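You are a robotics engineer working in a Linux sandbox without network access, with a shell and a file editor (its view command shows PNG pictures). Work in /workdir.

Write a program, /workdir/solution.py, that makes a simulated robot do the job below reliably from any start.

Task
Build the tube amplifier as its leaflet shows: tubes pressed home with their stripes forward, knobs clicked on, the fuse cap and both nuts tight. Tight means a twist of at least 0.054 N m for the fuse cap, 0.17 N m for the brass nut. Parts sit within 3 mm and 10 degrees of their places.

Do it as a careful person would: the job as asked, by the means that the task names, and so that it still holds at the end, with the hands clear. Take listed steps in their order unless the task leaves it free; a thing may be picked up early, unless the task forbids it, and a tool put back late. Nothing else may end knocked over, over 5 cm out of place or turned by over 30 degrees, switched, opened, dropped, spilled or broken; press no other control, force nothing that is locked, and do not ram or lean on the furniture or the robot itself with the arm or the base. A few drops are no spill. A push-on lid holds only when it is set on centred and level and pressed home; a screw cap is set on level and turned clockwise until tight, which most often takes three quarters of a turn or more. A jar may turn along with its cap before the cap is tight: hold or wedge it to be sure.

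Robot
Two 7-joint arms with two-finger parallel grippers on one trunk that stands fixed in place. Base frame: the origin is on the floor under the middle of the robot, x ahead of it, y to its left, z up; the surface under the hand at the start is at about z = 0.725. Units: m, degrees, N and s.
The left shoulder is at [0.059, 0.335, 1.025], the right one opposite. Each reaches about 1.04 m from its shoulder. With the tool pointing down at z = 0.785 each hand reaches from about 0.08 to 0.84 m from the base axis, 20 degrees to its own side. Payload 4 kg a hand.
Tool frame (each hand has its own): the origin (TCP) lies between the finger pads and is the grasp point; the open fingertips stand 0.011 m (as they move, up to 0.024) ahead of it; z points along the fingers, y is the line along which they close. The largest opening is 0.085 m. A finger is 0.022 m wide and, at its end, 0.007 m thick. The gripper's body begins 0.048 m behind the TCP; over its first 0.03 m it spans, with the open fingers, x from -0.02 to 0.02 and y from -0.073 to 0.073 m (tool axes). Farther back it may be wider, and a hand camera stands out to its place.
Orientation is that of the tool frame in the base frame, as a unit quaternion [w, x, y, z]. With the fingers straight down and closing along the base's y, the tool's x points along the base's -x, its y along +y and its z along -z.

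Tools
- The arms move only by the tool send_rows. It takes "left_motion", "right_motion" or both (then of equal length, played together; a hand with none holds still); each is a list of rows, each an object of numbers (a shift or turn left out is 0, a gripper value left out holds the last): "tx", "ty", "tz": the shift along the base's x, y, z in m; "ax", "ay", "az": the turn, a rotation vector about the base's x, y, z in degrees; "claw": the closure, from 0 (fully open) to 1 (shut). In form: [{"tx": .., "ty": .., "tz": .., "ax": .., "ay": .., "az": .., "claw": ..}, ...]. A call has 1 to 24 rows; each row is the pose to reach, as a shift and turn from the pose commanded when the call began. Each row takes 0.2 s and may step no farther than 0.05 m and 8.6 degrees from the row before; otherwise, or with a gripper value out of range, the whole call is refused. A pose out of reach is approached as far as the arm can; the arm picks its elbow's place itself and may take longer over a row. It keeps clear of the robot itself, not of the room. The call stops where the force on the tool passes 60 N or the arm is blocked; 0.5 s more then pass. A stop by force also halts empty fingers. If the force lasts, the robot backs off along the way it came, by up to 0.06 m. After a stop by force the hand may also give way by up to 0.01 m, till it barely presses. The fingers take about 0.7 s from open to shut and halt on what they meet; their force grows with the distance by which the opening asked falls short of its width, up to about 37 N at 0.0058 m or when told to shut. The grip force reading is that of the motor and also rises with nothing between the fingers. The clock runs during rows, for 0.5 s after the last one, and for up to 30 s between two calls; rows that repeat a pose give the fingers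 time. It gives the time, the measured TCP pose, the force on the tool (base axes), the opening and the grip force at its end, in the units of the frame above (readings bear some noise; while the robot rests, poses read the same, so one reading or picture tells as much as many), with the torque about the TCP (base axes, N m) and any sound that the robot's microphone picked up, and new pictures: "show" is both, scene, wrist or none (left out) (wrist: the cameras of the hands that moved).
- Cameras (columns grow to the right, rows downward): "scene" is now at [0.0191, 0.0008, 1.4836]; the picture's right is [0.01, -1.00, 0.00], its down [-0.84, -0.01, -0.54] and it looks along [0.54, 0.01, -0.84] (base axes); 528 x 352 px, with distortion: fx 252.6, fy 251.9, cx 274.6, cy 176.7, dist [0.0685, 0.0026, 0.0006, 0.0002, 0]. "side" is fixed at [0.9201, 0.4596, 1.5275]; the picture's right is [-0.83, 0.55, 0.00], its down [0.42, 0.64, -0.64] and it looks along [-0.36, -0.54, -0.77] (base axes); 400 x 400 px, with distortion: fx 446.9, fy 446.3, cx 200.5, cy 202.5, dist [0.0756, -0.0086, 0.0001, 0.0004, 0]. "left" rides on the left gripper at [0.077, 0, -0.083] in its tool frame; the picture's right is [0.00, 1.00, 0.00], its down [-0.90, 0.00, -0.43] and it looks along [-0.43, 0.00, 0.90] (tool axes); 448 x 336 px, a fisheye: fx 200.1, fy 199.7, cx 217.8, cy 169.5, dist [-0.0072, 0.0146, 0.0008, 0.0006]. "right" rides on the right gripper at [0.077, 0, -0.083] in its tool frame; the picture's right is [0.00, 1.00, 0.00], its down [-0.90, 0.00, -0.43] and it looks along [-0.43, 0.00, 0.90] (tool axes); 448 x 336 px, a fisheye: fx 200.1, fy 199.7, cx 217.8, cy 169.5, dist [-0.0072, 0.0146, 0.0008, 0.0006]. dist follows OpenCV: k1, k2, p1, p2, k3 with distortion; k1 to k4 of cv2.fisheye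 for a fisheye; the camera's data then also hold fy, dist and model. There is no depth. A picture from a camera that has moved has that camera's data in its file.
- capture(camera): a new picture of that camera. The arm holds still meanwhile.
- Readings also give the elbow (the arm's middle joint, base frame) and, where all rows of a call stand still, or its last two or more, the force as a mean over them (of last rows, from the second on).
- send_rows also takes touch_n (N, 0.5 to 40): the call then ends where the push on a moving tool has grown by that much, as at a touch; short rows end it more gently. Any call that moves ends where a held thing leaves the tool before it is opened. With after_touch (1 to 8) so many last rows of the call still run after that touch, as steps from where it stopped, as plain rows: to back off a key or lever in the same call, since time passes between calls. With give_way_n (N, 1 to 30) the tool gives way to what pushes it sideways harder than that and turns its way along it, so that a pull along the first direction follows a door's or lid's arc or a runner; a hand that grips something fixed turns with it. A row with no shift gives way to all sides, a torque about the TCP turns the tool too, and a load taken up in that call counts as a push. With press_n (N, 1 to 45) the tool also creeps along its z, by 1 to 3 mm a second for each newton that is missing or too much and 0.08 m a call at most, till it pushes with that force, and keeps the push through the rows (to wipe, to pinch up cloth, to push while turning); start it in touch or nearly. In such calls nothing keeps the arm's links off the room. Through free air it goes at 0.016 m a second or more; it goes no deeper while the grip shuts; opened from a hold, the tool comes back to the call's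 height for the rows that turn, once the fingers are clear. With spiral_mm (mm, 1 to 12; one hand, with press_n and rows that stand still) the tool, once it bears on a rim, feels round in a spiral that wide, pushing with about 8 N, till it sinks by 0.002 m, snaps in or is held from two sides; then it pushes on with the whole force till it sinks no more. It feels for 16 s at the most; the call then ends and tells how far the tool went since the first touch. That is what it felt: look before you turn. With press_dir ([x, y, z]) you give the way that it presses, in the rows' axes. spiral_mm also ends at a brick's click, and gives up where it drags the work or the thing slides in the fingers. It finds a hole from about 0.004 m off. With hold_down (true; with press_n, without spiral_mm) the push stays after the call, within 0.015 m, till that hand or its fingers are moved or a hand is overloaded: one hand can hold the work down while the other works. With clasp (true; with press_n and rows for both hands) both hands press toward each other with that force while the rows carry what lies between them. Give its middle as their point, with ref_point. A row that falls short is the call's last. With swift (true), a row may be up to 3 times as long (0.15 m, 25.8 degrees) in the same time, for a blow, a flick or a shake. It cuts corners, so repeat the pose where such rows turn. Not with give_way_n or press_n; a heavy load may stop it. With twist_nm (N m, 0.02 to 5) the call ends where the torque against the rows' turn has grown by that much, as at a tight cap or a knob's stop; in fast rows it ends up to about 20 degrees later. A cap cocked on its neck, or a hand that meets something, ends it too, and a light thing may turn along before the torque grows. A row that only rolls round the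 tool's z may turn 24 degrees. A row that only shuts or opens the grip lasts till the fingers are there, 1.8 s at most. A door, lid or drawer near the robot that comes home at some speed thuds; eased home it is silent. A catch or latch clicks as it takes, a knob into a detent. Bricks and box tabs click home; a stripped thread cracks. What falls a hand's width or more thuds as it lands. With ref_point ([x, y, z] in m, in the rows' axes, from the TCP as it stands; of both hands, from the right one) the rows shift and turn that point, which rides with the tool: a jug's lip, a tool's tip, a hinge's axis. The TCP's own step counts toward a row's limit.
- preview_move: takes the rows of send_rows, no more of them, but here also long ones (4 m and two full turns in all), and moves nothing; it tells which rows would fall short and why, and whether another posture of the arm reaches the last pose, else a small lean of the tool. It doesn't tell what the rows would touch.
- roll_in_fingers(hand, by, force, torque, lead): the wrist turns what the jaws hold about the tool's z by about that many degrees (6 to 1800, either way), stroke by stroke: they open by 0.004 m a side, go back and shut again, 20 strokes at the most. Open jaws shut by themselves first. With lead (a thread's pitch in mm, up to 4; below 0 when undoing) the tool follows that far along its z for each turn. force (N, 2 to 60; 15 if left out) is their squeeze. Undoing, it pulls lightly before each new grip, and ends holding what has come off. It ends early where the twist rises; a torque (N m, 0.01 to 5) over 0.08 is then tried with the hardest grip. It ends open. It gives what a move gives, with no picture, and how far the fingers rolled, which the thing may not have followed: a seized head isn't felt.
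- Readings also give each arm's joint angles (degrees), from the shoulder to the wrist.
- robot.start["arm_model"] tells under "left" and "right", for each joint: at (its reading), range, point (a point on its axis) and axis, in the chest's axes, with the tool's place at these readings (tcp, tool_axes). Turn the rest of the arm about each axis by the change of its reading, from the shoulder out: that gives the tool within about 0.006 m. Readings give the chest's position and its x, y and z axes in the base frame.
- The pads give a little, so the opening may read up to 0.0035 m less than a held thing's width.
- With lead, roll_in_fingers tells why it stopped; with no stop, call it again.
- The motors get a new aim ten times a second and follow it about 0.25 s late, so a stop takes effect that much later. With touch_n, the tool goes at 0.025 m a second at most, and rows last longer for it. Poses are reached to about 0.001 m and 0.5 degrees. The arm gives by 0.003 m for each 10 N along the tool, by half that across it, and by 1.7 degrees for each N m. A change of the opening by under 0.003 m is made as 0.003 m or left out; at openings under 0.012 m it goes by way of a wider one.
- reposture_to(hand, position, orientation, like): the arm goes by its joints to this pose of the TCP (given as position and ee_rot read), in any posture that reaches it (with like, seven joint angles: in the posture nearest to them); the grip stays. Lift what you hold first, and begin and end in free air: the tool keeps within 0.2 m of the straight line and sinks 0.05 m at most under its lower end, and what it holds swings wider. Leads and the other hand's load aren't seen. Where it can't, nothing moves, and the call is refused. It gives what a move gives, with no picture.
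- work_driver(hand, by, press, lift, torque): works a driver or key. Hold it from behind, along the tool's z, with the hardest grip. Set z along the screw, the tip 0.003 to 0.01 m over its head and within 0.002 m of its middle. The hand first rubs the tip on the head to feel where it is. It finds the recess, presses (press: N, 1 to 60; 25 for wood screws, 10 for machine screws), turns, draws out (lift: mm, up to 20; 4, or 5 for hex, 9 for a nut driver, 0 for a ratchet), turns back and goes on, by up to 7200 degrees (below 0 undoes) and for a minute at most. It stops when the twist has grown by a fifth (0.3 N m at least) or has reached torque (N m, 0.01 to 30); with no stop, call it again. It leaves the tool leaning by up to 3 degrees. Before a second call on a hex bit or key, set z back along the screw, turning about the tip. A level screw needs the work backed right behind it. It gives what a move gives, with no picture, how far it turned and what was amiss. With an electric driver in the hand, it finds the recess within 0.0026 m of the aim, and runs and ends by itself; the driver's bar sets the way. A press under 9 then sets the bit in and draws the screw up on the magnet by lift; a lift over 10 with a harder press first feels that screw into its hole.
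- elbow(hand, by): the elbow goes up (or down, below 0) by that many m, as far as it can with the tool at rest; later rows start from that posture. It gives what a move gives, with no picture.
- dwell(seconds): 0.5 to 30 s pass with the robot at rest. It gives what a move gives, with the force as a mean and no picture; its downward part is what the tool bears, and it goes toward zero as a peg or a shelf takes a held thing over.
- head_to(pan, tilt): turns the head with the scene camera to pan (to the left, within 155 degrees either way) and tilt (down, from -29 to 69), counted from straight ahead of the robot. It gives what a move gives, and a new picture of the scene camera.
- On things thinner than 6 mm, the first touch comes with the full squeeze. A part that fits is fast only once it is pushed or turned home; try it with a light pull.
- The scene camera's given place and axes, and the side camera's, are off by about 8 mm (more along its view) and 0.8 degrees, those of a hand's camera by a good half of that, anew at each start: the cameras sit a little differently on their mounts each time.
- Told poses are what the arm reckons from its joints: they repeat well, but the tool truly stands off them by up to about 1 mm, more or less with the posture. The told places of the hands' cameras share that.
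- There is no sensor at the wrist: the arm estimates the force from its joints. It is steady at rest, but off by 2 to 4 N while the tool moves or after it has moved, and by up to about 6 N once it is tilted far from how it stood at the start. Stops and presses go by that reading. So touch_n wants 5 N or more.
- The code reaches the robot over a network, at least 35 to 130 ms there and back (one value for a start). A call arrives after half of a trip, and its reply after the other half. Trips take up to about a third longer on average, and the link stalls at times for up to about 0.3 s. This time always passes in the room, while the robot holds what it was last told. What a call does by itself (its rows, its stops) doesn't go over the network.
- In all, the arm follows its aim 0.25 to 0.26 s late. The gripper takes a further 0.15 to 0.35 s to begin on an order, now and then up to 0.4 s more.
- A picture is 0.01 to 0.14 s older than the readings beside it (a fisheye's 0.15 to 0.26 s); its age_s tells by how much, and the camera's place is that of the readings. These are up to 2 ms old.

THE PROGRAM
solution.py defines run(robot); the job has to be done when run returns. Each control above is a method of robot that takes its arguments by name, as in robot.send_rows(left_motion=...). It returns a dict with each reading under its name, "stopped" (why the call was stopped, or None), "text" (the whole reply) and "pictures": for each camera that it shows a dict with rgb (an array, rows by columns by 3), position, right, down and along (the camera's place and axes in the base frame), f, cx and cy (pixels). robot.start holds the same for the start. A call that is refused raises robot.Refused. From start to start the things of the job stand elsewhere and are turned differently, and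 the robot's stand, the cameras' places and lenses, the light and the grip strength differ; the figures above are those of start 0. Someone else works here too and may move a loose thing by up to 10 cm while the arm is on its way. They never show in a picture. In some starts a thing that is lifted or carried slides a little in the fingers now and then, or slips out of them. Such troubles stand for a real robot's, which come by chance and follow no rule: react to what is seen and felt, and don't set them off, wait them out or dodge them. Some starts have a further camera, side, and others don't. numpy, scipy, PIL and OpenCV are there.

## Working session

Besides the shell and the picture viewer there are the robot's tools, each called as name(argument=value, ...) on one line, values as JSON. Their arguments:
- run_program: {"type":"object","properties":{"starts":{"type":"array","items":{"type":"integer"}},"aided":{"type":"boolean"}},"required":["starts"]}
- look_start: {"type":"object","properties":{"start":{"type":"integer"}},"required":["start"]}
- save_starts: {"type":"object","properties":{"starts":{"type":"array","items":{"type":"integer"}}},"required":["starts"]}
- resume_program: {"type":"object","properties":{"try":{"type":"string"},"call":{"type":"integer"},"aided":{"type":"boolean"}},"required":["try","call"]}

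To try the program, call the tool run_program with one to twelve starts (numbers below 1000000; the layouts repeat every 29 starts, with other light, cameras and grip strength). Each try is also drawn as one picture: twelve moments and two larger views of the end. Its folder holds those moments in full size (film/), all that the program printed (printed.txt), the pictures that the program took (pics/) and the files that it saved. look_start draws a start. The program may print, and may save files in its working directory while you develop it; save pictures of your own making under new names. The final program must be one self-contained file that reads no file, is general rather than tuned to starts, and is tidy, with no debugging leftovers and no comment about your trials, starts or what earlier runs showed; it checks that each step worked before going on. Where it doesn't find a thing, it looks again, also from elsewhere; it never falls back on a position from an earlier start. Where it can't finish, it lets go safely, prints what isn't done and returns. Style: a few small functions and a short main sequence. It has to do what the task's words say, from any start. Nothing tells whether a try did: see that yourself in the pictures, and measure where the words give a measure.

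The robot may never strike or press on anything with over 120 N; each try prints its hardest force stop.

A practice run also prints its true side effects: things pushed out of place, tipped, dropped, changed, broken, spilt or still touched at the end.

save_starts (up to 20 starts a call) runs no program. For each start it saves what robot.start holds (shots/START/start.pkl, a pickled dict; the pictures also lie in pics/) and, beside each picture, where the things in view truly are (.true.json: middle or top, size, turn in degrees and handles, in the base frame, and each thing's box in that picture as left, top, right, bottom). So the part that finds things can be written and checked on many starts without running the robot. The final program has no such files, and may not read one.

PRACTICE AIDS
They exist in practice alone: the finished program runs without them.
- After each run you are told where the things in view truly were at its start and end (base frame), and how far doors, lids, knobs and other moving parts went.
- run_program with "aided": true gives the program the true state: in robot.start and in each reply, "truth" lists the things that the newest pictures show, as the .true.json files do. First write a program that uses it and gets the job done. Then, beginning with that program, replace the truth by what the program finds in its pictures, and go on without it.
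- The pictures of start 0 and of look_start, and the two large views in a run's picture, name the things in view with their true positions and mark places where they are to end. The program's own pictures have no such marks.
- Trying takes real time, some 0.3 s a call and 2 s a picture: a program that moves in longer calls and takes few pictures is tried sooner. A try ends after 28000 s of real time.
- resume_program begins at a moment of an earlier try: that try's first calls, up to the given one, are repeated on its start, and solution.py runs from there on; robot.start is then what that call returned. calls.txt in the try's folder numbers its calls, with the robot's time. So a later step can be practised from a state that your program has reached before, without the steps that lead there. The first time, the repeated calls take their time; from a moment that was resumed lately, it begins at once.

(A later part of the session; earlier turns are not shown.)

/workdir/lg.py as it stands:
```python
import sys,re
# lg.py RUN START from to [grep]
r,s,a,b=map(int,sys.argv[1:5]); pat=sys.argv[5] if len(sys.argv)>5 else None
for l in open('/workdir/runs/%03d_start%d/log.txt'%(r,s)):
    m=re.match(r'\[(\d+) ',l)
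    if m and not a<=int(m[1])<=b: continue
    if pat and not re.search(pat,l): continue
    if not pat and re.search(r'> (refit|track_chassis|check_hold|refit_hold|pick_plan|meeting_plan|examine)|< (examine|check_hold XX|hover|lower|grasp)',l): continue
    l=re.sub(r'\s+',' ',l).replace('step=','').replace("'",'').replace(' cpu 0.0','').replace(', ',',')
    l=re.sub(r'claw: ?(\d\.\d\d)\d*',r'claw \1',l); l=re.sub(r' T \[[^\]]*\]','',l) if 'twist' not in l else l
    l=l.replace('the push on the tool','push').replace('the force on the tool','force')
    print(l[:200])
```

run_program(starts=[120,121,122,123,124,125,127,128,129,132,135,137], aided=true)

```text
start 120: the program ran to its end; ended at 2180 s after 1165 calls; force stops 0; side effects: none; picture: runs/028_start120/film.png
truly, at the start (base frame, m): amplifier chassis middle [0.627, -0.095, 0.778], turned -90.0 degrees; transformer cover middle [0.53, 0.188, 0.751], turned 79.0 degrees; guard plate middle [0.767, -0.096, 0.749], turned -90.0 degrees; spacer middle [0.537, -0.314, 0.752], turned -28.0 degrees; spacer middle [0.612, -0.329, 0.752], turned -157.0 degrees; large tube middle [0.754, 0.272, 0.743], turned -88.0 degrees; large tube middle [0.779, 0.083, 0.787], turned -90.0 degrees; small tube middle [0.64, 0.142, 0.75], turned 143.0 degrees; small tube middle [0.431, 0.13, 0.741], turned 172.0 degrees; brass nut middle [0.605, -0.364, 0.741], turned 77.0 degrees; brass nut middle [0.541, -0.38, 0.731], turned 28.0 degrees; amplifier knob middle [0.734, -0.356, 0.743], turned 141.0 degrees; amplifier knob middle [0.672, -0.288, 0.743], turned 48.0 degrees; amplifier knob middle [0.659, -0.334, 0.743], turned 176.0 degrees; fuse cap middle [0.51, -0.267, 0.735], turned -90.0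 degrees; orange t-shirt middle [0.679, 0.333, 0.752], its own corners (two of the hem, then the upper outer ends) [[0.663, 0.264, 0.726], [0.568, 0.399, 0.732], [0.705, 0.41, 0.727], [0.692, 0.331, 0.726]], the middle of its top edge [0.706, 0.396, 0.731], 20% lying open
truly, at the end (base frame, m): amplifier chassis middle [0.628, -0.095, 0.778], turned -90.0 degrees; transformer cover middle [0.678, -0.065, 0.791], turned 90.0 degrees; guard plate middle [0.623, -0.095, 0.807], turned -90.0 degrees; spacer middle [0.624, 0.022, 0.788], turned 150.0 degrees; spacer middle [0.622, -0.213, 0.788], turned 151.0 degrees; large tube middle [0.623, -0.159, 0.821], turned -92.0 degrees; large tube middle [0.624, -0.031, 0.821], turned -93.0 degrees; small tube middle [0.623, -0.073, 0.811], turned -89.0 degrees; small tube middle [0.623, -0.117, 0.811], turned -91.0 degrees; brass nut middle [0.622, -0.212, 0.816], turned -159.0 degrees; brass nut middle [0.624, 0.022, 0.816], turned -20.0 degrees; amplifier knob middle [0.576, -0.155, 0.782], turned 101.0 degrees; amplifier knob middle [0.577, -0.035, 0.782], turned -73.0 degrees; amplifier knob middle [0.576, -0.095, 0.782], turned 56.0 degrees; fuse cap middle [0.677, -0.171, 0.797], turned -146.0 degrees; orange t-shirt middle [0.68, 0.333, 0.751], its own corners (two of the hem, then the upper outer ends) [[0.663, 0.264, 0.726], [0.567, 0.398, 0.732], [0.705, 0.41, 0.727], [0.692, 0.331, 0.726]], the middle of its top edge [0.707, 0.396, 0.731], 21% lying open
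The amplifier is built.
t 2180 calls 1165 real 3732 cpu 350 rss 301

start 121: the program ran to its end; ended at 2166 s after 1127 calls; force stops 0; side effects: none; picture: runs/028_start121/film.png
truly, at the start (base frame, m): amplifier chassis middle [0.563, -0.048, 0.778], turned -90.0 degrees; transformer cover middle [0.5, 0.203, 0.755], turned 91.0 degrees; guard plate middle [0.703, -0.048, 0.749], turned -90.0 degrees; spacer middle [0.457, -0.142, 0.742], turned 177.0 degrees; spacer middle [0.672, -0.341, 0.732], turned -179.0 degrees; large tube middle [0.713, 0.195, 0.787], turned -90.0 degrees; large tube middle [0.713, 0.131, 0.787], turned -90.0 degrees; small tube middle [0.643, 0.256, 0.74], turned 73.0 degrees; small tube middle [0.556, 0.123, 0.75], turned 103.0 degrees; brass nut middle [0.667, -0.229, 0.741], turned 48.0 degrees; brass nut middle [0.555, -0.331, 0.731], turned -177.0 degrees; amplifier knob middle [0.608, -0.215, 0.743], turned -29.0 degrees; amplifier knob middle [0.487, -0.364, 0.733], turned 8.0 degrees; amplifier knob middle [0.585, -0.267, 0.743], turned -71.0 degrees; fuse cap middle [0.713, -0.228, 0.745], turned -90.0 degrees; green work mat middle [0.608, -0.048, 0.738], turned -90.0 degrees
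truly, at the end (base frame, m): amplifier chassis middle [0.563, -0.048, 0.778], turned -90.0 degrees; transformer cover middle [0.614, -0.019, 0.791], turned -90.0 degrees; guard plate middle [0.559, -0.048, 0.807], turned -90.0 degrees; spacer middle [0.559, 0.069, 0.788], turned -30.0 degrees; spacer middle [0.559, -0.165, 0.788], turned 16.0 degrees; large tube middle [0.558, -0.112, 0.821], turned -89.0 degrees; large tube middle [0.559, 0.016, 0.821], turned -90.0 degrees; small tube middle [0.558, -0.026, 0.811], turned -90.0 degrees; small tube middle [0.558, -0.07, 0.811], turned -93.0 degrees; brass nut middle [0.559, 0.069, 0.816], turned -143.0 degrees; brass nut middle [0.558, -0.165, 0.816], turned 126.0 degrees; amplifier knob middle [0.511, -0.048, 0.782], turned 47.0 degrees; amplifier knob middle [0.512, 0.012, 0.782], turned 111.0 degrees; amplifier knob middle [0.511, -0.108, 0.782], turned -21.0 degrees; fuse cap middle [0.613, -0.123, 0.797], turned 59.0 degrees; orange t-shirt middle [0.629, 0.383, 0.752], its own corners (two of the hem, then the upper outer ends) [[0.613, 0.314, 0.726], [0.518, 0.449, 0.732], [0.655, 0.459, 0.727], [0.642, 0.381, 0.726]], the middle of its top edge [0.657, 0.445, 0.731], 20% lying open
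The amplifier is built.
t 2166 calls 1127 real 3604 cpu 357 rss 299

start 122: the program ran to its end; ended at 1989 s after 1029 calls; force stops 0; side effects: none; picture: runs/028_start122/film.png
truly, at the start (base frame, m): amplifier chassis middle [0.544, 0.011, 0.776], turned 23.0 degrees; transformer cover middle [0.54, 0.179, 0.755], turned -172.0 degrees; guard plate middle [0.753, 0.002, 0.749], turned -90.0 degrees; spacer middle [0.695, -0.208, 0.752], turned 43.0 degrees; spacer middle [0.807, -0.07, 0.742], turned -58.0 degrees; large tube middle [0.763, 0.245, 0.787], turned -90.0 degrees; large tube middle [0.763, 0.181, 0.787], turned -90.0 degrees; small tube middle [0.671, 0.322, 0.744], turned -163.0 degrees; small tube middle [0.624, 0.193, 0.75], turned 153.0 degrees; brass nut middle [0.591, -0.215, 0.741], turned -90.0 degrees; brass nut middle [0.588, -0.141, 0.741], turned -10.0 degrees; amplifier knob middle [0.64, -0.301, 0.733], turned -42.0 degrees; amplifier knob middle [0.504, -0.209, 0.733], turned 140.0 degrees; amplifier knob middle [0.655, -0.155, 0.743], turned -128.0 degrees; fuse cap middle [0.751, -0.278, 0.735], turned 12.0 degrees; green work mat middle [0.658, 0.002, 0.738], turned -90.0 degrees
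truly, at the end (base frame, m): amplifier chassis middle [0.542, 0.011, 0.776], turned 21.0 degrees; transformer cover middle [0.495, 0.046, 0.787], turned -158.0 degrees; guard plate middle [0.543, 0.005, 0.805], turned 21.0 degrees; spacer middle [0.435, -0.037, 0.782], turned 43.0 degrees; spacer middle [0.652, 0.049, 0.789], turned -159.0 degrees; large tube middle [0.483, -0.017, 0.817], turned 22.0 degrees; large tube middle [0.602, 0.029, 0.821], turned 21.0 degrees; small tube middle [0.563, 0.014, 0.809], turned 24.0 degrees; small tube middle [0.522, -0.002, 0.808], turned 22.0 degrees; brass nut middle [0.651, 0.049, 0.817], turned 13.0 degrees; brass nut middle [0.434, -0.037, 0.81], turned -178.0 degrees; amplifier knob middle [0.505, -0.06, 0.778], turned -22.0 degrees; amplifier knob middle [0.616, -0.016, 0.782], turned -114.0 degrees; amplifier knob middle [0.561, -0.038, 0.78], turned -144.0 degrees; fuse cap middle [0.593, 0.085, 0.796], turned 44.0 degrees; folded orange t-shirt middle [0.643, -0.441, 0.756], turned -89.0 degrees
The amplifier is built.
t 1989 calls 1029 real 3511 cpu 352 rss 302

start 123: the program ran to its end; ended at 2337 s after 1218 calls; force stops 0; side effects: none; picture: runs/028_start123/film.png
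truly, at the start (base frame, m): amplifier chassis middle [0.45, -0.031, 0.774], turned -159.0 degrees; transformer cover middle [0.555, 0.138, 0.755], turned -10.0 degrees; guard plate middle [0.703, -0.048, 0.749], turned -90.0 degrees; spacer middle [0.756, -0.177, 0.742], turned -87.0 degrees; spacer middle [0.46, -0.296, 0.742], turned -97.0 degrees; large tube middle [0.315, 0.222, 0.744], turned 166.0 degrees; large tube middle [0.674, 0.25, 0.743], turned 105.0 degrees; small tube middle [0.571, 0.273, 0.741], turned -129.0 degrees; small tube middle [0.77, 0.148, 0.76], turned -99.0 degrees; brass nut middle [0.743, -0.325, 0.737], turned 138.0 degrees; brass nut middle [0.676, -0.274, 0.741], turned -5.0 degrees; amplifier knob middle [0.555, -0.228, 0.743], turned -179.0 degrees; amplifier knob middle [0.502, -0.227, 0.743], turned 9.0 degrees; amplifier knob middle [0.665, -0.231, 0.743], turned -141.0 degrees; fuse cap middle [0.573, -0.306, 0.745], turned 71.0 degrees; green work mat middle [0.608, -0.048, 0.738], turned -90.0 degrees
truly, at the end (base frame, m): amplifier chassis middle [0.449, -0.031, 0.774], turned -159.0 degrees; transformer cover middle [0.495, -0.067, 0.789], turned 22.0 degrees; guard plate middle [0.445, -0.026, 0.803], turned -159.0 degrees; spacer middle [0.338, -0.068, 0.779], turned 144.0 degrees; spacer middle [0.556, 0.016, 0.789], turned -5.0 degrees; large tube middle [0.386, -0.049, 0.814], turned -158.0 degrees; large tube middle [0.505, -0.003, 0.82], turned -160.0 degrees; small tube middle [0.425, -0.034, 0.806], turned -157.0 degrees; small tube middle [0.466, -0.018, 0.808], turned -158.0 degrees; brass nut middle [0.337, -0.068, 0.807], turned -9.0 degrees; brass nut middle [0.555, 0.016, 0.817], turned 173.0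 degrees; amplifier knob middle [0.43, 0.018, 0.777], turned -76.0 degrees; amplifier knob middle [0.486, 0.04, 0.78], turned -158.0 degrees; amplifier knob middle [0.374, -0.004, 0.774], turned 96.0 degrees; fuse cap middle [0.396, -0.104, 0.791], turned -79.0 degrees; orange t-shirt middle [0.629, 0.383, 0.752], its own corners (two of the hem, then the upper outer ends) [[0.613, 0.314, 0.726], [0.518, 0.449, 0.732], [0.655, 0.46, 0.727], [0.642, 0.381, 0.726]], the middle of its top edge [0.656, 0.445, 0.731], 20% lying open
The amplifier is built.
t 2337 calls 1218 real 3926 cpu 368 rss 302

start 124: the program ran to its end; ended at 2329 s after 1227 calls; force stops 0; side effects: none; picture: runs/028_start124/film.png
truly, at the start (base frame, m): amplifier chassis middle [0.497, -0.118, 0.776], turned 2.0 degrees; transformer cover middle [0.487, 0.143, 0.755], turned -131.0 degrees; fuse middle [0.713, -0.288, 0.751], turned -90.0 degrees; guard plate middle [0.703, -0.048, 0.749], turned -90.0 degrees; spacer middle [0.735, -0.33, 0.742], turned 38.0 degrees; spacer middle [0.757, -0.185, 0.742], turned 173.0 degrees; large tube middle [0.495, 0.042, 0.754], turned 77.0 degrees; large tube middle [0.539, 0.28, 0.744], turned -69.0 degrees; small tube middle [0.567, 0.068, 0.75], turned -118.0 degrees; small tube middle [0.677, 0.247, 0.74], turned 58.0 degrees; brass nut middle [0.583, -0.228, 0.741], turned -13.0 degrees; brass nut middle [0.622, -0.285, 0.741], turned 73.0 degrees; amplifier knob middle [0.5, -0.264, 0.743], turned 145.0 degrees; amplifier knob middle [0.488, -0.341, 0.737], turned -171.0 degrees; amplifier knob middle [0.663, -0.278, 0.743], turned -174.0 degrees; fuse cap middle [0.77, -0.271, 0.735], turned -87.0 degrees
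truly, at the end (base frame, m): amplifier chassis middle [0.496, -0.117, 0.776], turned 1.0 degrees; transformer cover middle [0.464, -0.067, 0.788], turned -179.0 degrees; fuse middle [0.57, -0.065, 0.786], turned 1.0 degrees; guard plate middle [0.496, -0.122, 0.805], turned 1.0 degrees; spacer middle [0.379, -0.124, 0.783], turned -40.0 degrees; spacer middle [0.613, -0.12, 0.788], turned -75.0 degrees; large tube middle [0.431, -0.124, 0.817], turned 2.0 degrees; large tube middle [0.559, -0.121, 0.82], turned 1.0 degrees; small tube middle [0.517, -0.122, 0.809], turned 1.0 degrees; small tube middle [0.473, -0.123, 0.808], turned 1.0 degrees; brass nut middle [0.378, -0.125, 0.811], turned -56.0 degrees; brass nut middle [0.612, -0.12, 0.816], turned 84.0 degrees; amplifier knob middle [0.497, -0.169, 0.779], turned -31.0 degrees; amplifier knob middle [0.437, -0.17, 0.778], turned 27.0 degrees; amplifier knob middle [0.557, -0.168, 0.781], turned 164.0 degrees; fuse cap middle [0.569, -0.066, 0.796], turned 40.0 degrees
The amplifier is built.
t 2329 calls 1227 real 3834 cpu 440 rss 302

start 125: the program ran to its end; ended at 2428 s after 1298 calls; force stops 0; side effects: none; picture: runs/028_start125/film.png
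truly, at the start (base frame, m): amplifier chassis middle [0.479, -0.062, 0.775], turned -160.0 degrees; transformer cover middle [0.488, 0.115, 0.755], turned -8.0 degrees; guard plate middle [0.703, -0.042, 0.749], turned -89.0 degrees; spacer middle [0.621, -0.279, 0.752], turned -108.0 degrees; spacer middle [0.514, -0.274, 0.752], turned -7.0 degrees; large tube middle [0.708, 0.201, 0.787], turned -89.0 degrees; large tube middle [0.71, 0.137, 0.787], turned -89.0 degrees; small tube middle [0.624, 0.199, 0.776], turned -89.0 degrees; small tube middle [0.482, 0.307, 0.74], turned -98.0 degrees; brass nut middle [0.572, -0.309, 0.741], turned -10.0 degrees; brass nut middle [0.67, -0.284, 0.741], turned 0.0 degrees; amplifier knob middle [0.489, -0.212, 0.743], turned -106.0 degrees; amplifier knob middle [0.432, -0.312, 0.733], turned 112.0 degrees; amplifier knob middle [0.65, -0.325, 0.739], turned 67.0 degrees; fuse cap middle [0.714, -0.195, 0.745], turned 99.0 degrees; orange t-shirt middle [0.629, 0.383, 0.752], its own corners (two of the hem, then the upper outer ends) [[0.613, 0.314, 0.726], [0.518, 0.449, 0.732], [0.655, 0.46, 0.727], [0.642, 0.381, 0.726]], the middle of its top edge [0.656, 0.445, 0.731], 20% lying open
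truly, at the end (base frame, m): amplifier chassis middle [0.474, -0.06, 0.775], turned -163.0 degrees; transformer cover middle [0.516, -0.099, 0.79], turned -163.0 degrees; guard plate middle [0.472, -0.054, 0.805], turned -163.0 degrees; spacer middle [0.36, -0.09, 0.781], turned 168.0 degrees; spacer middle [0.584, -0.02, 0.789], turned -147.0 degrees; large tube middle [0.532, -0.036, 0.82], turned -164.0 degrees; large tube middle [0.41, -0.074, 0.816], turned -162.0 degrees; small tube middle [0.492, -0.048, 0.808], turned -161.0 degrees; small tube middle [0.45, -0.062, 0.807], turned -163.0 degrees; brass nut middle [0.36, -0.09, 0.809], turned -107.0 degrees; brass nut middle [0.583, -0.02, 0.817], turned -104.0 degrees; amplifier knob middle [0.515, 0.008, 0.78], turned 64.0 degrees; amplifier knob middle [0.401, -0.028, 0.776], turned -91.0 degrees; amplifier knob middle [0.458, -0.01, 0.778], turned 65.0 degrees; fuse cap middle [0.417, -0.13, 0.792], turned -170.0 degrees; orange t-shirt middle [0.629, 0.383, 0.752], its own corners (two of the hem, then the upper outer ends) [[0.613, 0.314, 0.726], [0.518, 0.449, 0.732], [0.655, 0.46, 0.727], [0.642, 0.381, 0.726]], the middle of its top edge [0.656, 0.445, 0.731], 20% lying open
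The amplifier is built.
t 2428 calls 1298 real 3965 cpu 396 rss 302

start 127: the program ran to its end; ended at 2050 s after 1095 calls; force stops 0; side effects: none; picture: runs/028_start127/film.png
truly, at the start (base frame, m): amplifier chassis middle [0.519, -0.011, 0.778], turned 94.0 degrees; transformer cover middle [0.492, 0.209, 0.755], turned 114.0 degrees; guard plate middle [0.7, -0.013, 0.749], turned -90.0 degrees; spacer middle [0.558, -0.257, 0.752], turned -150.0 degrees; spacer middle [0.744, -0.187, 0.752], turned 20.0 degrees; large tube middle [0.576, 0.223, 0.754], turned 7.0 degrees; large tube middle [0.709, 0.167, 0.787], turned -90.0 degrees; small tube middle [0.633, 0.067, 0.75], turned -13.0 degrees; small tube middle [0.624, 0.166, 0.776], turned -90.0 degrees; brass nut middle [0.56, -0.333, 0.731], turned -24.0 degrees; brass nut middle [0.65, -0.282, 0.741], turned 161.0 degrees; amplifier knob middle [0.528, -0.188, 0.743], turned -108.0 degrees; amplifier knob middle [0.634, -0.214, 0.743], turned -179.0 degrees; amplifier knob middle [0.597, -0.202, 0.743], turned -88.0 degrees; fuse cap middle [0.63, -0.054, 0.745], turned -121.0 degrees; orange t-shirt middle [0.629, 0.383, 0.752], its own corners (two of the hem, then the upper outer ends) [[0.613, 0.314, 0.726], [0.518, 0.449, 0.732], [0.655, 0.459, 0.727], [0.642, 0.381, 0.726]], the middle of its top edge [0.657, 0.445, 0.731], 20% lying open
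truly, at the end (base frame, m): amplifier chassis middle [0.52, -0.011, 0.778], turned 94.0 degrees; transformer cover middle [0.473, -0.044, 0.791], turned 94.0 degrees; guard plate middle [0.526, -0.01, 0.807], turned 94.0 degrees; spacer middle [0.533, -0.127, 0.788], turned 152.0 degrees; spacer middle [0.518, 0.106, 0.788], turned -173.0 degrees; large tube middle [0.521, 0.053, 0.821], turned 93.0 degrees; large tube middle [0.529, -0.075, 0.821], turned 94.0 degrees; small tube middle [0.524, 0.011, 0.811], turned 94.0 degrees; small tube middle [0.527, -0.033, 0.811], turned 94.0 degrees; brass nut middle [0.518, 0.106, 0.816], turned 157.0 degrees; brass nut middle [0.533, -0.127, 0.816], turned 157.0 degrees; amplifier knob middle [0.576, -0.068, 0.782], turned -53.0 degrees; amplifier knob middle [0.568, 0.052, 0.782], turned -117.0 degrees; amplifier knob middle [0.572, -0.008, 0.782], turned 151.0 degrees; fuse cap middle [0.466, 0.061, 0.797], turned -167.0 degrees; orange t-shirt middle [0.629, 0.383, 0.752], its own corners (two of the hem, then the upper outer ends) [[0.613, 0.314, 0.726], [0.518, 0.449, 0.732], [0.655, 0.459, 0.727], [0.642, 0.381, 0.726]], the middle of its top edge [0.657, 0.445, 0.731], 20% lying open
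The amplifier is built.
t 2050 calls 1095 real 3616 cpu 314 rss 302

start 128: the program ran to its end; ended at 2838 s after 1412 calls; force stops 0; side effects: none; picture: runs/028_start128/film.png
truly, at the start (base frame, m): amplifier chassis middle [0.526, -0.007, 0.775], turned 35.0 degrees; transformer cover middle [0.557, 0.22, 0.755], turned -98.0 degrees; guard plate middle [0.756, 0.011, 0.749], turned -89.0 degrees; spacer middle [0.73, -0.287, 0.732], turned -178.0 degrees; spacer middle [0.747, -0.14, 0.752], turned 62.0 degrees; large tube middle [0.836, 0.251, 0.744], turned -33.0 degrees; large tube middle [0.763, 0.19, 0.787], turned -89.0 degrees; small tube middle [0.649, 0.314, 0.741], turned 97.0 degrees; small tube middle [0.71, 0.341, 0.74], turned -10.0 degrees; brass nut middle [0.604, -0.192, 0.741], turned 169.0 degrees; brass nut middle [0.771, -0.186, 0.741], turned 168.0 degrees; amplifier knob middle [0.67, -0.28, 0.733], turned 136.0 degrees; amplifier knob middle [0.539, -0.181, 0.743], turned 72.0 degrees; amplifier knob middle [0.713, -0.182, 0.743], turned 13.0 degrees; fuse cap middle [0.597, -0.228, 0.745], turned -92.0 degrees; green work mat middle [0.661, 0.009, 0.738], turned -89.0 degrees
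truly, at the end (base frame, m): amplifier chassis middle [0.526, -0.007, 0.775], turned 35.0 degrees; transformer cover middle [0.474, 0.017, 0.786], turned 35.0 degrees; guard plate middle [0.528, -0.012, 0.805], turned 35.0 degrees; spacer middle [0.624, 0.055, 0.79], turned 123.0 degrees; spacer middle [0.433, -0.079, 0.78], turned -160.0 degrees; large tube middle [0.579, 0.025, 0.821], turned 36.0 degrees; large tube middle [0.475, -0.048, 0.816], turned 34.0 degrees; small tube middle [0.51, -0.024, 0.807], turned 35.0 degrees; small tube middle [0.546, 0.001, 0.809], turned 36.0 degrees; brass nut middle [0.623, 0.055, 0.818], turned 35.0 degrees; brass nut middle [0.431, -0.078, 0.808], turned 113.0 degrees; amplifier knob middle [0.67, -0.28, 0.733], turned 136.0 degrees; amplifier knob middle [0.539, -0.181, 0.743], turned 72.0 degrees; amplifier knob middle [0.713, -0.182, 0.743], turned 13.0 degrees; fuse cap middle [0.558, 0.077, 0.796], turned 122.0 degrees; folded orange t-shirt middle [0.643, -0.441, 0.756], turned -89.0 degrees
Not done: right nut, left knob, middle knob, right knob
t 2838 calls 1412 real 4477 cpu 616 rss 302

start 129: the program ran to its end; ended at 2056 s after 1082 calls; force stops 0; side effects: none; picture: runs/028_start129/film.png
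truly, at the start (base frame, m): amplifier chassis middle [0.563, 0.002, 0.778], turned -90.0 degrees; transformer cover middle [0.488, 0.244, 0.755], turned -118.0 degrees; guard plate middle [0.703, 0.002, 0.749], turned -90.0 degrees; spacer middle [0.516, -0.231, 0.752], turned -157.0 degrees; spacer middle [0.456, -0.255, 0.742], turned -174.0 degrees; large tube middle [0.713, 0.245, 0.787], turned -90.0 degrees; large tube middle [0.713, 0.181, 0.787], turned -90.0 degrees; small tube middle [0.622, 0.183, 0.776], turned 13.0 degrees; small tube middle [0.528, 0.335, 0.741], turned -62.0 degrees; brass nut middle [0.564, -0.172, 0.741], turned -22.0 degrees; brass nut middle [0.603, -0.282, 0.731], turned -103.0 degrees; amplifier knob middle [0.518, -0.166, 0.743], turned -33.0 degrees; amplifier knob middle [0.456, -0.195, 0.738], turned 19.0 degrees; amplifier knob middle [0.515, -0.279, 0.738], turned -65.0 degrees; fuse cap middle [0.665, -0.252, 0.745], turned -52.0 degrees; green work mat middle [0.608, 0.002, 0.738], turned -90.0 degrees
truly, at the end (base frame, m): amplifier chassis middle [0.564, 0.003, 0.778], turned -90.0 degrees; transformer cover middle [0.614, 0.032, 0.791], turned -90.0 degrees; guard plate middle [0.559, 0.004, 0.807], turned -90.0 degrees; spacer middle [0.559, 0.12, 0.788], turned 63.0 degrees; spacer middle [0.559, -0.114, 0.788], turned 10.0 degrees; large tube middle [0.559, 0.067, 0.821], turned -90.0 degrees; large tube middle [0.559, -0.061, 0.821], turned -90.0 degrees; small tube middle [0.559, 0.025, 0.811], turned -89.0 degrees; small tube middle [0.559, -0.019, 0.811], turned -92.0 degrees; brass nut middle [0.559, 0.12, 0.816], turned 64.0 degrees; brass nut middle [0.559, -0.114, 0.816], turned -50.0 degrees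; amplifier knob middle [0.512, -0.057, 0.782], turned 47.0 degrees; amplifier knob middle [0.512, 0.063, 0.782], turned -19.0 degrees; amplifier knob middle [0.512, 0.003, 0.782], turned 163.0 degrees; fuse cap middle [0.614, -0.072, 0.797], turned 112.0 degrees; folded orange t-shirt middle [0.593, -0.441, 0.756], turned -89.0 degrees
The amplifier is built.
t 2056 calls 1082 real 3517 cpu 318 rss 302

start 132: the program ran to its end; ended at 2567 s after 1285 calls; force stops 0; side effects: none; picture: runs/028_start132/film.png
truly, at the start (base frame, m): amplifier chassis middle [0.613, 0.002, 0.778], turned -90.0 degrees; transformer cover middle [0.479, 0.189, 0.746], turned -91.0 degrees; guard plate middle [0.753, 0.002, 0.749], turned -90.0 degrees; spacer middle [0.697, -0.169, 0.752], turned 138.0 degrees; spacer middle [0.681, -0.222, 0.752], turned 20.0 degrees; large tube middle [0.737, 0.332, 0.743], turned 83.0 degrees; large tube middle [0.651, 0.308, 0.743], turned 45.0 degrees; small tube middle [0.498, 0.262, 0.745], turned -143.0 degrees; small tube middle [0.566, 0.259, 0.75], turned 110.0 degrees; brass nut middle [0.723, -0.225, 0.741], turned -84.0 degrees; brass nut middle [0.636, -0.2, 0.741], turned 22.0 degrees; amplifier knob middle [0.548, -0.283, 0.733], turned 138.0 degrees; amplifier knob middle [0.54, -0.195, 0.743], turned -165.0 degrees; amplifier knob middle [0.583, -0.174, 0.743], turned 165.0 degrees; fuse cap middle [0.742, -0.164, 0.745], turned 145.0 degrees; orange t-shirt middle [0.679, 0.433, 0.752], its own corners (two of the hem, then the upper outer ends) [[0.663, 0.364, 0.726], [0.568, 0.499, 0.732], [0.705, 0.51, 0.727], [0.692, 0.431, 0.726]], the middle of its top edge [0.706, 0.496, 0.731], 20%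 lying open
truly, at the end (base frame, m): amplifier chassis middle [0.614, 0.004, 0.778], turned -90.0 degrees; transformer cover middle [0.664, 0.033, 0.791], turned 90.0 degrees; guard plate middle [0.61, 0.004, 0.807], turned -90.0 degrees; spacer middle [0.61, -0.113, 0.788], turned 59.0 degrees; spacer middle [0.61, 0.121, 0.788], turned 11.0 degrees; large tube middle [0.609, -0.06, 0.821], turned -90.0 degrees; large tube middle [0.609, 0.068, 0.821], turned -90.0 degrees; small tube middle [0.609, -0.018, 0.811], turned -88.0 degrees; small tube middle [0.609, 0.026, 0.811], turned -90.0 degrees; brass nut middle [0.609, -0.113, 0.816], turned -171.0 degrees; brass nut middle [0.609, 0.121, 0.816], turned 147.0 degrees; amplifier knob middle [0.562, 0.004, 0.782], turned 42.0 degrees; amplifier knob middle [0.562, -0.056, 0.782], turned -126.0 degrees; amplifier knob middle [0.562, 0.064, 0.782], turned 48.0 degrees; fuse cap middle [0.664, -0.071, 0.797], turned -92.0 degrees; folded orange t-shirt middle [0.643, -0.441, 0.756], turned -89.0 degrees
The amplifier is built.
t 2567 calls 1285 real 4068 cpu 411 rss 299

start 135: the program ran to its end; ended at 2058 s after 1062 calls; force stops 0; side effects: none; picture: runs/028_start135/film.png
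truly, at the start (base frame, m): amplifier chassis middle [0.504, -0.098, 0.775], turned -29.0 degrees; transformer cover middle [0.522, 0.173, 0.755], turned 8.0 degrees; guard plate middle [0.738, -0.075, 0.749], turned -89.0 degrees; spacer middle [0.765, -0.343, 0.752], turned -160.0 degrees; spacer middle [0.811, -0.261, 0.732], turned 91.0 degrees; large tube middle [0.816, 0.184, 0.744], turned 87.0 degrees; large tube middle [0.744, 0.105, 0.787], turned -89.0 degrees; small tube middle [0.582, 0.2, 0.747], turned -176.0 degrees; small tube middle [0.597, 0.108, 0.75], turned 162.0 degrees; brass nut middle [0.739, -0.283, 0.741], turned -40.0 degrees; brass nut middle [0.635, -0.295, 0.741], turned 111.0 degrees; amplifier knob middle [0.534, -0.287, 0.743], turned 149.0 degrees; amplifier knob middle [0.625, -0.364, 0.733], turned 51.0 degrees; amplifier knob middle [0.714, -0.235, 0.743], turned -171.0 degrees; fuse cap middle [0.574, -0.338, 0.745], turned 50.0 degrees; folded orange t-shirt middle [0.643, -0.541, 0.756], turned -89.0 degrees
truly, at the end (base frame, m): amplifier chassis middle [0.5, -0.098, 0.775], turned -29.0 degrees; transformer cover middle [0.497, -0.039, 0.788], turned -29.0 degrees; guard plate middle [0.495, -0.103, 0.804], turned -29.0 degrees; spacer middle [0.395, -0.046, 0.779], turned 120.0 degrees; spacer middle [0.599, -0.159, 0.79], turned 75.0 degrees; large tube middle [0.439, -0.072, 0.815], turned -26.0 degrees; large tube middle [0.551, -0.134, 0.821], turned -28.0 degrees; small tube middle [0.515, -0.113, 0.808], turned -30.0 degrees; small tube middle [0.476, -0.092, 0.806], turned -27.0 degrees; brass nut middle [0.393, -0.046, 0.807], turned 114.0 degrees; brass nut middle [0.598, -0.159, 0.818], turned -22.0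 degrees; amplifier knob middle [0.527, -0.173, 0.78], turned 98.0 degrees; amplifier knob middle [0.422, -0.115, 0.774], turned -165.0 degrees; amplifier knob middle [0.475, -0.144, 0.777], turned 121.0 degrees; fuse cap middle [0.589, -0.091, 0.799], turned 126.0 degrees; orange t-shirt middle [0.679, 0.333, 0.752], its own corners (two of the hem, then the upper outer ends) [[0.663, 0.264, 0.726], [0.568, 0.399, 0.732], [0.705, 0.41, 0.727], [0.692, 0.331, 0.726]], the middle of its top edge [0.706, 0.396, 0.731], 20% lying open
The amplifier is built.
t 2058 calls 1062 real 3555 cpu 341 rss 302

start 137: the program ran to its end; ended at 2409 s after 1244 calls; force stops 0; side effects: none; picture: runs/028_start137/film.png
truly, at the start (base frame, m): amplifier chassis middle [0.542, 0.007, 0.776], turned 13.0 degrees; transformer cover middle [0.535, 0.29, 0.75], turned 9.0 degrees; guard plate middle [0.753, 0.002, 0.749], turned -90.0 degrees; spacer middle [0.699, -0.287, 0.732], turned -5.0 degrees; spacer middle [0.627, -0.292, 0.732], turned 3.0 degrees; large tube middle [0.763, 0.245, 0.787], turned -90.0 degrees; large tube middle [0.815, 0.17, 0.744], turned -4.0 degrees; small tube middle [0.693, 0.294, 0.74], turned 74.0 degrees; small tube middle [0.678, 0.181, 0.776], turned -90.0 degrees; brass nut middle [0.672, -0.21, 0.741], turned 132.0 degrees; brass nut middle [0.622, -0.126, 0.741], turned -147.0 degrees; amplifier knob middle [0.599, -0.196, 0.743], turned 147.0 degrees; amplifier knob middle [0.696, -0.122, 0.743], turned -91.0 degrees; amplifier knob middle [0.57, -0.135, 0.743], turned 42.0 degrees; fuse cap middle [0.774, -0.28, 0.735], turned 1.0 degrees; folded orange t-shirt middle [0.643, -0.441, 0.756], turned -89.0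 degrees
truly, at the end (base frame, m): amplifier chassis middle [0.541, 0.008, 0.776], turned 12.0 degrees; transformer cover middle [0.501, 0.051, 0.788], turned 12.0 degrees; guard plate middle [0.541, 0.004, 0.805], turned 12.0 degrees; spacer middle [0.428, -0.021, 0.782], turned -143.0 degrees; spacer middle [0.655, 0.028, 0.789], turned -122.0 degrees; large tube middle [0.478, -0.01, 0.817], turned 13.0 degrees; large tube middle [0.603, 0.017, 0.82], turned 14.0 degrees; small tube middle [0.562, 0.008, 0.809], turned 11.0 degrees; small tube middle [0.519, -0.001, 0.808], turned 12.0 degrees; brass nut middle [0.655, 0.029, 0.817], turned 98.0 degrees; brass nut middle [0.426, -0.022, 0.81], turned 112.0 degrees; amplifier knob middle [0.61, -0.03, 0.781], turned -166.0 degrees; amplifier knob middle [0.493, -0.055, 0.778], turned -29.0 degrees; amplifier knob middle [0.552, -0.042, 0.78], turned 136.0 degrees; fuse cap middle [0.603, 0.073, 0.796], turned -81.0 degrees; folded orange t-shirt middle [0.643, -0.441, 0.756], turned -89.0 degrees
The amplifier is built.
t 2409 calls 1244 real 4027 cpu 413 rss 302
```

```bash
cd /workdir; grep PRINT runs/028_start*/log.txt | sed 's/runs.028_//; s/.log.txt//; s/ *PRINT//' | grep -v 'built\|shifted' | cut -c1-130 | uniq -f 2; grep -h 'was blocked' runs/028_*/log.txt | cut -c1-200; python lg.py 28 128 1020 1250 '< refit|< pick_plan|PRINT|\. [lr]|< track|< insert|> fit|< screw|< feel|! ' | cut -c1-200 | head -70
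```

```text
start123:[679 1299s] guard plate: the guard plate slipped out of the fingers
start123:[911 1754s] right nut: the nut slipped out of the fingers
start125:[1080 1984s] middle knob: the knob slipped out of the fingers
start128:[703 1421s] right spacer: the spacer is no longer where it was
start128:[857 1767s] left nut: the nut slipped out of the fingers
start128:[1042 2116s] right nut: the right nut is not home
start128:[1412 2838s] Not done: right nut, left knob, middle knob, right knob
start132:[680 1346s] guard plate: the guard plate slipped out of the fingers
start137:[495 932s] right large tube: no way to grip the large tube
start137:[674 1278s] left spacer: the spacer slipped out of the fingers
[1023 2081s] < refit <nut [655.6,-216.9,739.7] tilt 0 m 1.04> cpu 0.6 err [0.6,1.1,-1.3] tilt 0/180 yaw 31/-35.0 
[1023 2081s] < pick_plan (right <hold nut top lean 0 at [0.0,0.0,22.7]> ([0.656,-0.217,0.762] z[0.0,0.0,-1.0]) 0.042 False) cpu 5.7 
[1028 2094s] . r {touch_n: 6} [656.0,-216.7,762.5] F [-0.8,1.1,2.3] w 0.042 
[1033 2102s] < track_chassis True cpu 0.3 (chassis err [0.2,-0.2,-0.5] yaw 35.2/35.0 tilt 2.9/3,[<hold nut top lean 0 at [0.1,0.0,22.8]> err [-0.4,0.7,-2.0] tilt 3/177 yaw 139/79.0]) 
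[1035 2105s] . r {touch_n: 6} (foot,[117.3,0.1,42.6]) F [0.0,-0.1,0.6] w 0.022 
[1040 2114s] . r {touch_n: 6} [622.9,55.7,847.8] F [-0.8,-0.4,1.7] w 0.0087 row 13 (right hand): force changed by as much as was asked; the commanded 
[1041 2115s] . r {touch_n: 6} [622.8,55.7,847.8] F [-0.2,0.2,0.9] w 0.0087 row 2 (right hand): force changed by as much as was asked; the commanded p 
[1042 2116s] < feel_top -0.000 cpu 0.1 (-0.1 mm,err [-0.3,1.9,-28.6] tilt 3/177 yaw 35/79.0) 
[1042 2116s] ! insert Trouble(the right nut is not home) 
[1042 2116s] PRINT right nut: the right nut is not home 
[1055 2142s] < refit <nut [624.3,55.4,817.8] tilt 4 m 1.12> cpu 0.8 err [0.3,0.4,-0.2] tilt 4/177 yaw -162/81.0 
[1055 2142s] < pick_plan (left <hold nut top lean 0 at [0.0,0.0,22.7]> ([0.623,0.055,0.84] z[0.07,0.02,-1.0]) 0.042 False) cpu 12.4 
[1061 2168s] . l {touch_n: 6} [622.0,55.5,839.2] F [-2.4,-1.2,-1.1] w 0.0423 
[1067 2174s] < track_chassis True cpu 0.3 (chassis err [-0.0,-0.4,-0.4] yaw 35.0/35.0 tilt 2.9/3,[<hold nut top lean 0 at [-0.4,0.0,21.5]> err [-0.7,0.0,-0.3] tilt 3/178 yaw -174/65.0]) 
[1069 2177s] . l {touch_n: 6} (foot,[116.5,0.9,42.5]) F [-1.9,0.0,-1.8] w 0.0223 
[1074 2186s] . l {touch_n: 6} [622.2,55.3,848.4] F [-2.4,-1.7,-0.5] w 0.0087 row 12 (left hand): force changed by as much as was asked; the commanded p 
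[1075 2188s] . l {touch_n: 6} [622.2,55.0,848.4] F [-1.8,-1.6,-0.2] w 0.0087 row 3 (left hand): force changed by as much as was asked; the commanded po 
[1076 2189s] < feel_top 0.000 cpu 0.2 (0.4 mm,err [-0.3,-0.7,-26.5] tilt 3/178 yaw 35/65.0) 
[1076 2189s] ! insert Trouble(the right nut is not home) 
[1076 2189s] PRINT right nut: the right nut is not home 
[1088 2208s] < refit <nut [623.9,55.5,817.6] tilt 2 m 1.14> cpu 0.6 err [0.9,-0.5,-0.4] tilt 2/177 yaw 141/65.0 
[1088 2208s] < pick_plan (left <hold nut top lean 0 at [0.0,0.0,22.7]> ([0.623,0.055,0.84] z[0.04,0.0,-1.0]) 0.042 False) cpu 9.5 
[1094 2231s] . l {touch_n: 6} [623.2,55.9,840.7] F [-1.3,-1.3,-1.5] w 0.0423 
[1100 2241s] < track_chassis True cpu 0.2 (chassis err [-0.2,-0.3,-0.2] yaw 34.8/35.0 tilt 2.9/3,[<hold nut top lean 0 at [-0.5,0.0,23.1]> err [-0.3,0.1,-0.9] tilt 3/177 yaw 50/-25.0]) 
[1102 2244s] . l {touch_n: 6} (foot,[116.9,0.6,41.7]) F [-1.9,-3.8,-2.5] w 0.0235 
[1107 2253s] . l {touch_n: 6} [622.8,56.1,848.3] F [-2.1,-1.7,0.0] w 0.0096 row 12 (left hand): force changed by as much as was asked; the commanded p 
[1108 2255s] . l {touch_n: 6} [622.5,55.5,848.3] F [-1.9,-1.6,-0.7] w 0.0096 row 3 (left hand): force changed by as much as was asked; the commanded po 
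[1109 2256s] < feel_top 0.000 cpu 0.1 (0.2 mm,err [-0.3,-0.8,-27.4] tilt 3/177 yaw 35/-25.0) 
[1109 2256s] ! insert Trouble(the right nut is not home) 
[1109 2256s] PRINT right nut: the right nut is not home 
[1121 2275s] < refit <nut [623.6,55.3,817.7] tilt 3 m 1.15> cpu 0.9 err [0.6,0.3,-0.3] tilt 3/177 yaw -34/-23.0 
[1121 2275s] < pick_plan (left <hold nut top lean 0 at [0.0,0.0,22.7]> ([0.623,0.056,0.84] z[0.05,-0.02,-1.0]) 0.042 False) cpu 8.7 
[1126 2292s] . l {touch_n: 6} [621.4,55.3,840.0] F [-2.1,-0.9,0.2] w 0.0423 
[1132 2300s] < track_chassis True cpu 0.2 (chassis err [-0.2,-0.3,-0.3] yaw 34.9/35.0 tilt 2.9/3,[<hold nut top lean 0 at [-0.4,0.0,22.4]> err [-0.2,0.0,-0.3] tilt 3/177 yaw -55/-43.0]) 
[1134 2302s] . l {touch_n: 6} (foot,[116.2,0.2,41.7]) F [-2.2,-2.7,-1.5] w 0.0241 
[1140 2315s] . l {touch_n: 6} [621.5,54.8,848.4] F [-2.0,-1.3,-1.6] w 0.0096 row 13 (left hand): force changed by as much as was asked; the commanded p 
[1141 2317s] . l {touch_n: 6} [622.2,54.2,848.2] F [-1.8,-2.3,-1.4] w 0.0096 row 3 (left hand): force changed by as much as was asked; the commanded po 
[1142 2318s] . l {touch_n: 6} [622.2,54.4,848.2] F [-1.6,-2.0,-1.7] w 0.0096 row 3 (left hand): force changed by as much as was asked; the commanded po 
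[1143 2319s] < feel_top 0.000 cpu 0.2 (0.2 mm,err [0.7,0.3,-27.4] tilt 3/177 yaw 35/-43.0) 
[1143 2319s] ! insert Trouble(the right nut is not home) 
[1143 2319s] PRINT right nut: the right nut is not home 
[1155 2338s] < refit <nut [623.6,55.2,817.6] tilt 2 m 1.15> cpu 0.9 err [0.6,0.2,-0.4] tilt 2/177 yaw 34/-42.0 
[1155 2338s] < pick_plan (left <hold nut top lean 0 at [0.0,0.0,22.7]> ([0.623,0.055,0.84] z[0.04,0.01,-1.0]) 0.042 False) cpu 8.6 
[1161 2360s] . l {touch_n: 6} [623.4,55.1,839.4] F [-3.1,-1.7,-1.5] w 0.0423 
[1167 2367s] < track_chassis True cpu 0.3 (chassis err [-0.4,-0.4,-0.4] yaw 34.7/35.0 tilt 2.8/3,[<hold nut top lean 0 at [-0.6,0.0,21.8]> err [0.7,-0.7,-0.7] tilt 3/177 yaw 20/-56.0]) 
[1169 2369s] . l {touch_n: 6} (foot,[117.2,-0.2,41.3]) F [-1.2,-2.1,0.6] w 0.0235 
[1174 2378s] . l {touch_n: 6} [622.8,54.5,848.3] F [-2.9,-2.3,-1.0] w 0.0093 row 13 (left hand): force changed by as much as was asked; the commanded p 
[1175 2379s] . l {touch_n: 6} [622.8,54.5,848.3] F [-3.4,-1.8,-0.8] w 0.0093 row 3 (left hand): force changed by as much as was asked; the commanded po 
[1176 2381s] < feel_top 0.000 cpu 0.1 (0.4 mm,err [-0.4,-1.1,-27.6] tilt 3/177 yaw 35/-56.0) 
[1176 2381s] ! insert Trouble(the right nut is not home) 
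[1176 2381s] PRINT right nut: the right nut is not home 
[1188 2400s] < refit <nut [623.8,55.1,817.6] tilt 1 m 1.15> cpu 0.9 err [-0.2,0.1,-0.4] tilt 1/177 yaw 38/-59.0 
[1188 2400s] < pick_plan (left <hold nut top lean 0 at [0.0,0.0,22.7]> ([0.624,0.055,0.84] z[0.01,0.01,-1.0]) 0.042 False) cpu 10.7 
[1194 2423s] . l {touch_n: 6} [623.5,55.2,840.1] F [-2.1,-1.8,-0.9] w 0.0423 
[1200 2433s] < track_chassis True cpu 0.2 (chassis err [-0.3,0.2,-0.4] yaw 34.8/35.0 tilt 2.9/3,[<hold nut top lean 0 at [0.0,0.0,22.5]> err [-1.0,-2.1,2.6] tilt 3/177 yaw -100/170.0]) 
[1202 2436s] . l {touch_n: 6} (foot,[117.4,-0.1,53.3]) F [0.0,-1.4,0.2] w 0.022 row 3 (left hand): force changed by as much as was asked; the commanded po 
[1203 2441s] . l {press_n: 9,spiral_mm: 3} (foot,[115.0,-0.6,42.2]) F [-1.3,-0.9,-0.7] w 0.022 row 4 (left hand): it sank and bears again,or is held from two sides; the commanded pose 
[1208 2453s] . l {touch_n: 6} [622.3,55.7,848.4] F [-2.0,0.5,-0.3] w 0.0087 row 12 (left hand): force changed by as much as was asked; the commanded p 
[1209 2454s] . l {touch_n: 6} [622.7,54.7,848.3] F [-2.0,-0.8,-1.0] w 0.0087 row 3 (left hand): force changed by as much as was asked; the commanded po 
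[1210 2455s] . l {touch_n: 6} [622.2,55.1,848.2] F [-2.7,-1.2,-1.5] w 0.0087 row 3 (left hand): force changed by as much as was asked; the commanded po 
[1211 2457s] < feel_top 0.000 cpu 0.3 (0.3 mm,err [-1.3,-2.4,-24.6] tilt 3/177 yaw 35/170.0) 
[1211 2457s] ! insert Trouble(the right nut is not home) 
[1211 2457s] PRINT right nut: the right nut is not home 
[1223 2475s] < refit <nut [623.3,55.6,817.7] tilt 2 m 1.14> cpu 0.8 err [0.3,-0.4,-0.3] tilt 2/177 yaw 36/170.0 
[1223 2475s] < pick_plan (left <hold nut top lean 0 at [0.0,0.0,22.7]> ([0.623,0.055,0.84] z[0.03,0.01,-1.0]) 0.042 False) cpu 9.0 
[1229 2497s] . l {touch_n: 6} [622.1,56.2,840.0] F [-2.6,-2.4,-1.9] w 0.0429 
[1235 2504s] < track_chassis True cpu 0.2 (chassis err [0.5,-0.8,-0.3] yaw 34.9/35.0 tilt 2.9/3,[<hold nut top lean 0 at [-0.1,0.0,22.3]> err [-0.1,0.3,-0.2] tilt 3/176 yaw 35/170.0]) 
[1237 2507s] . l {touch_n: 6} (foot,[117.0,0.4,42.4]) F [-1.5,-2.1,-0.3] w 0.0223 
[1242 2515s] . l {touch_n: 6} [621.2,54.9,848.3] F [-1.9,-1.4,0.4] w 0.0087 row 12 (left hand): force changed by as much as was asked; the commanded p 
[1243 2517s] . l {touch_n: 6} [622.0,54.5,848.3] F [-3.4,-2.3,0.2] w 0.0087 row 3 (left hand): force changed by as much as was asked; the commanded po 
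```

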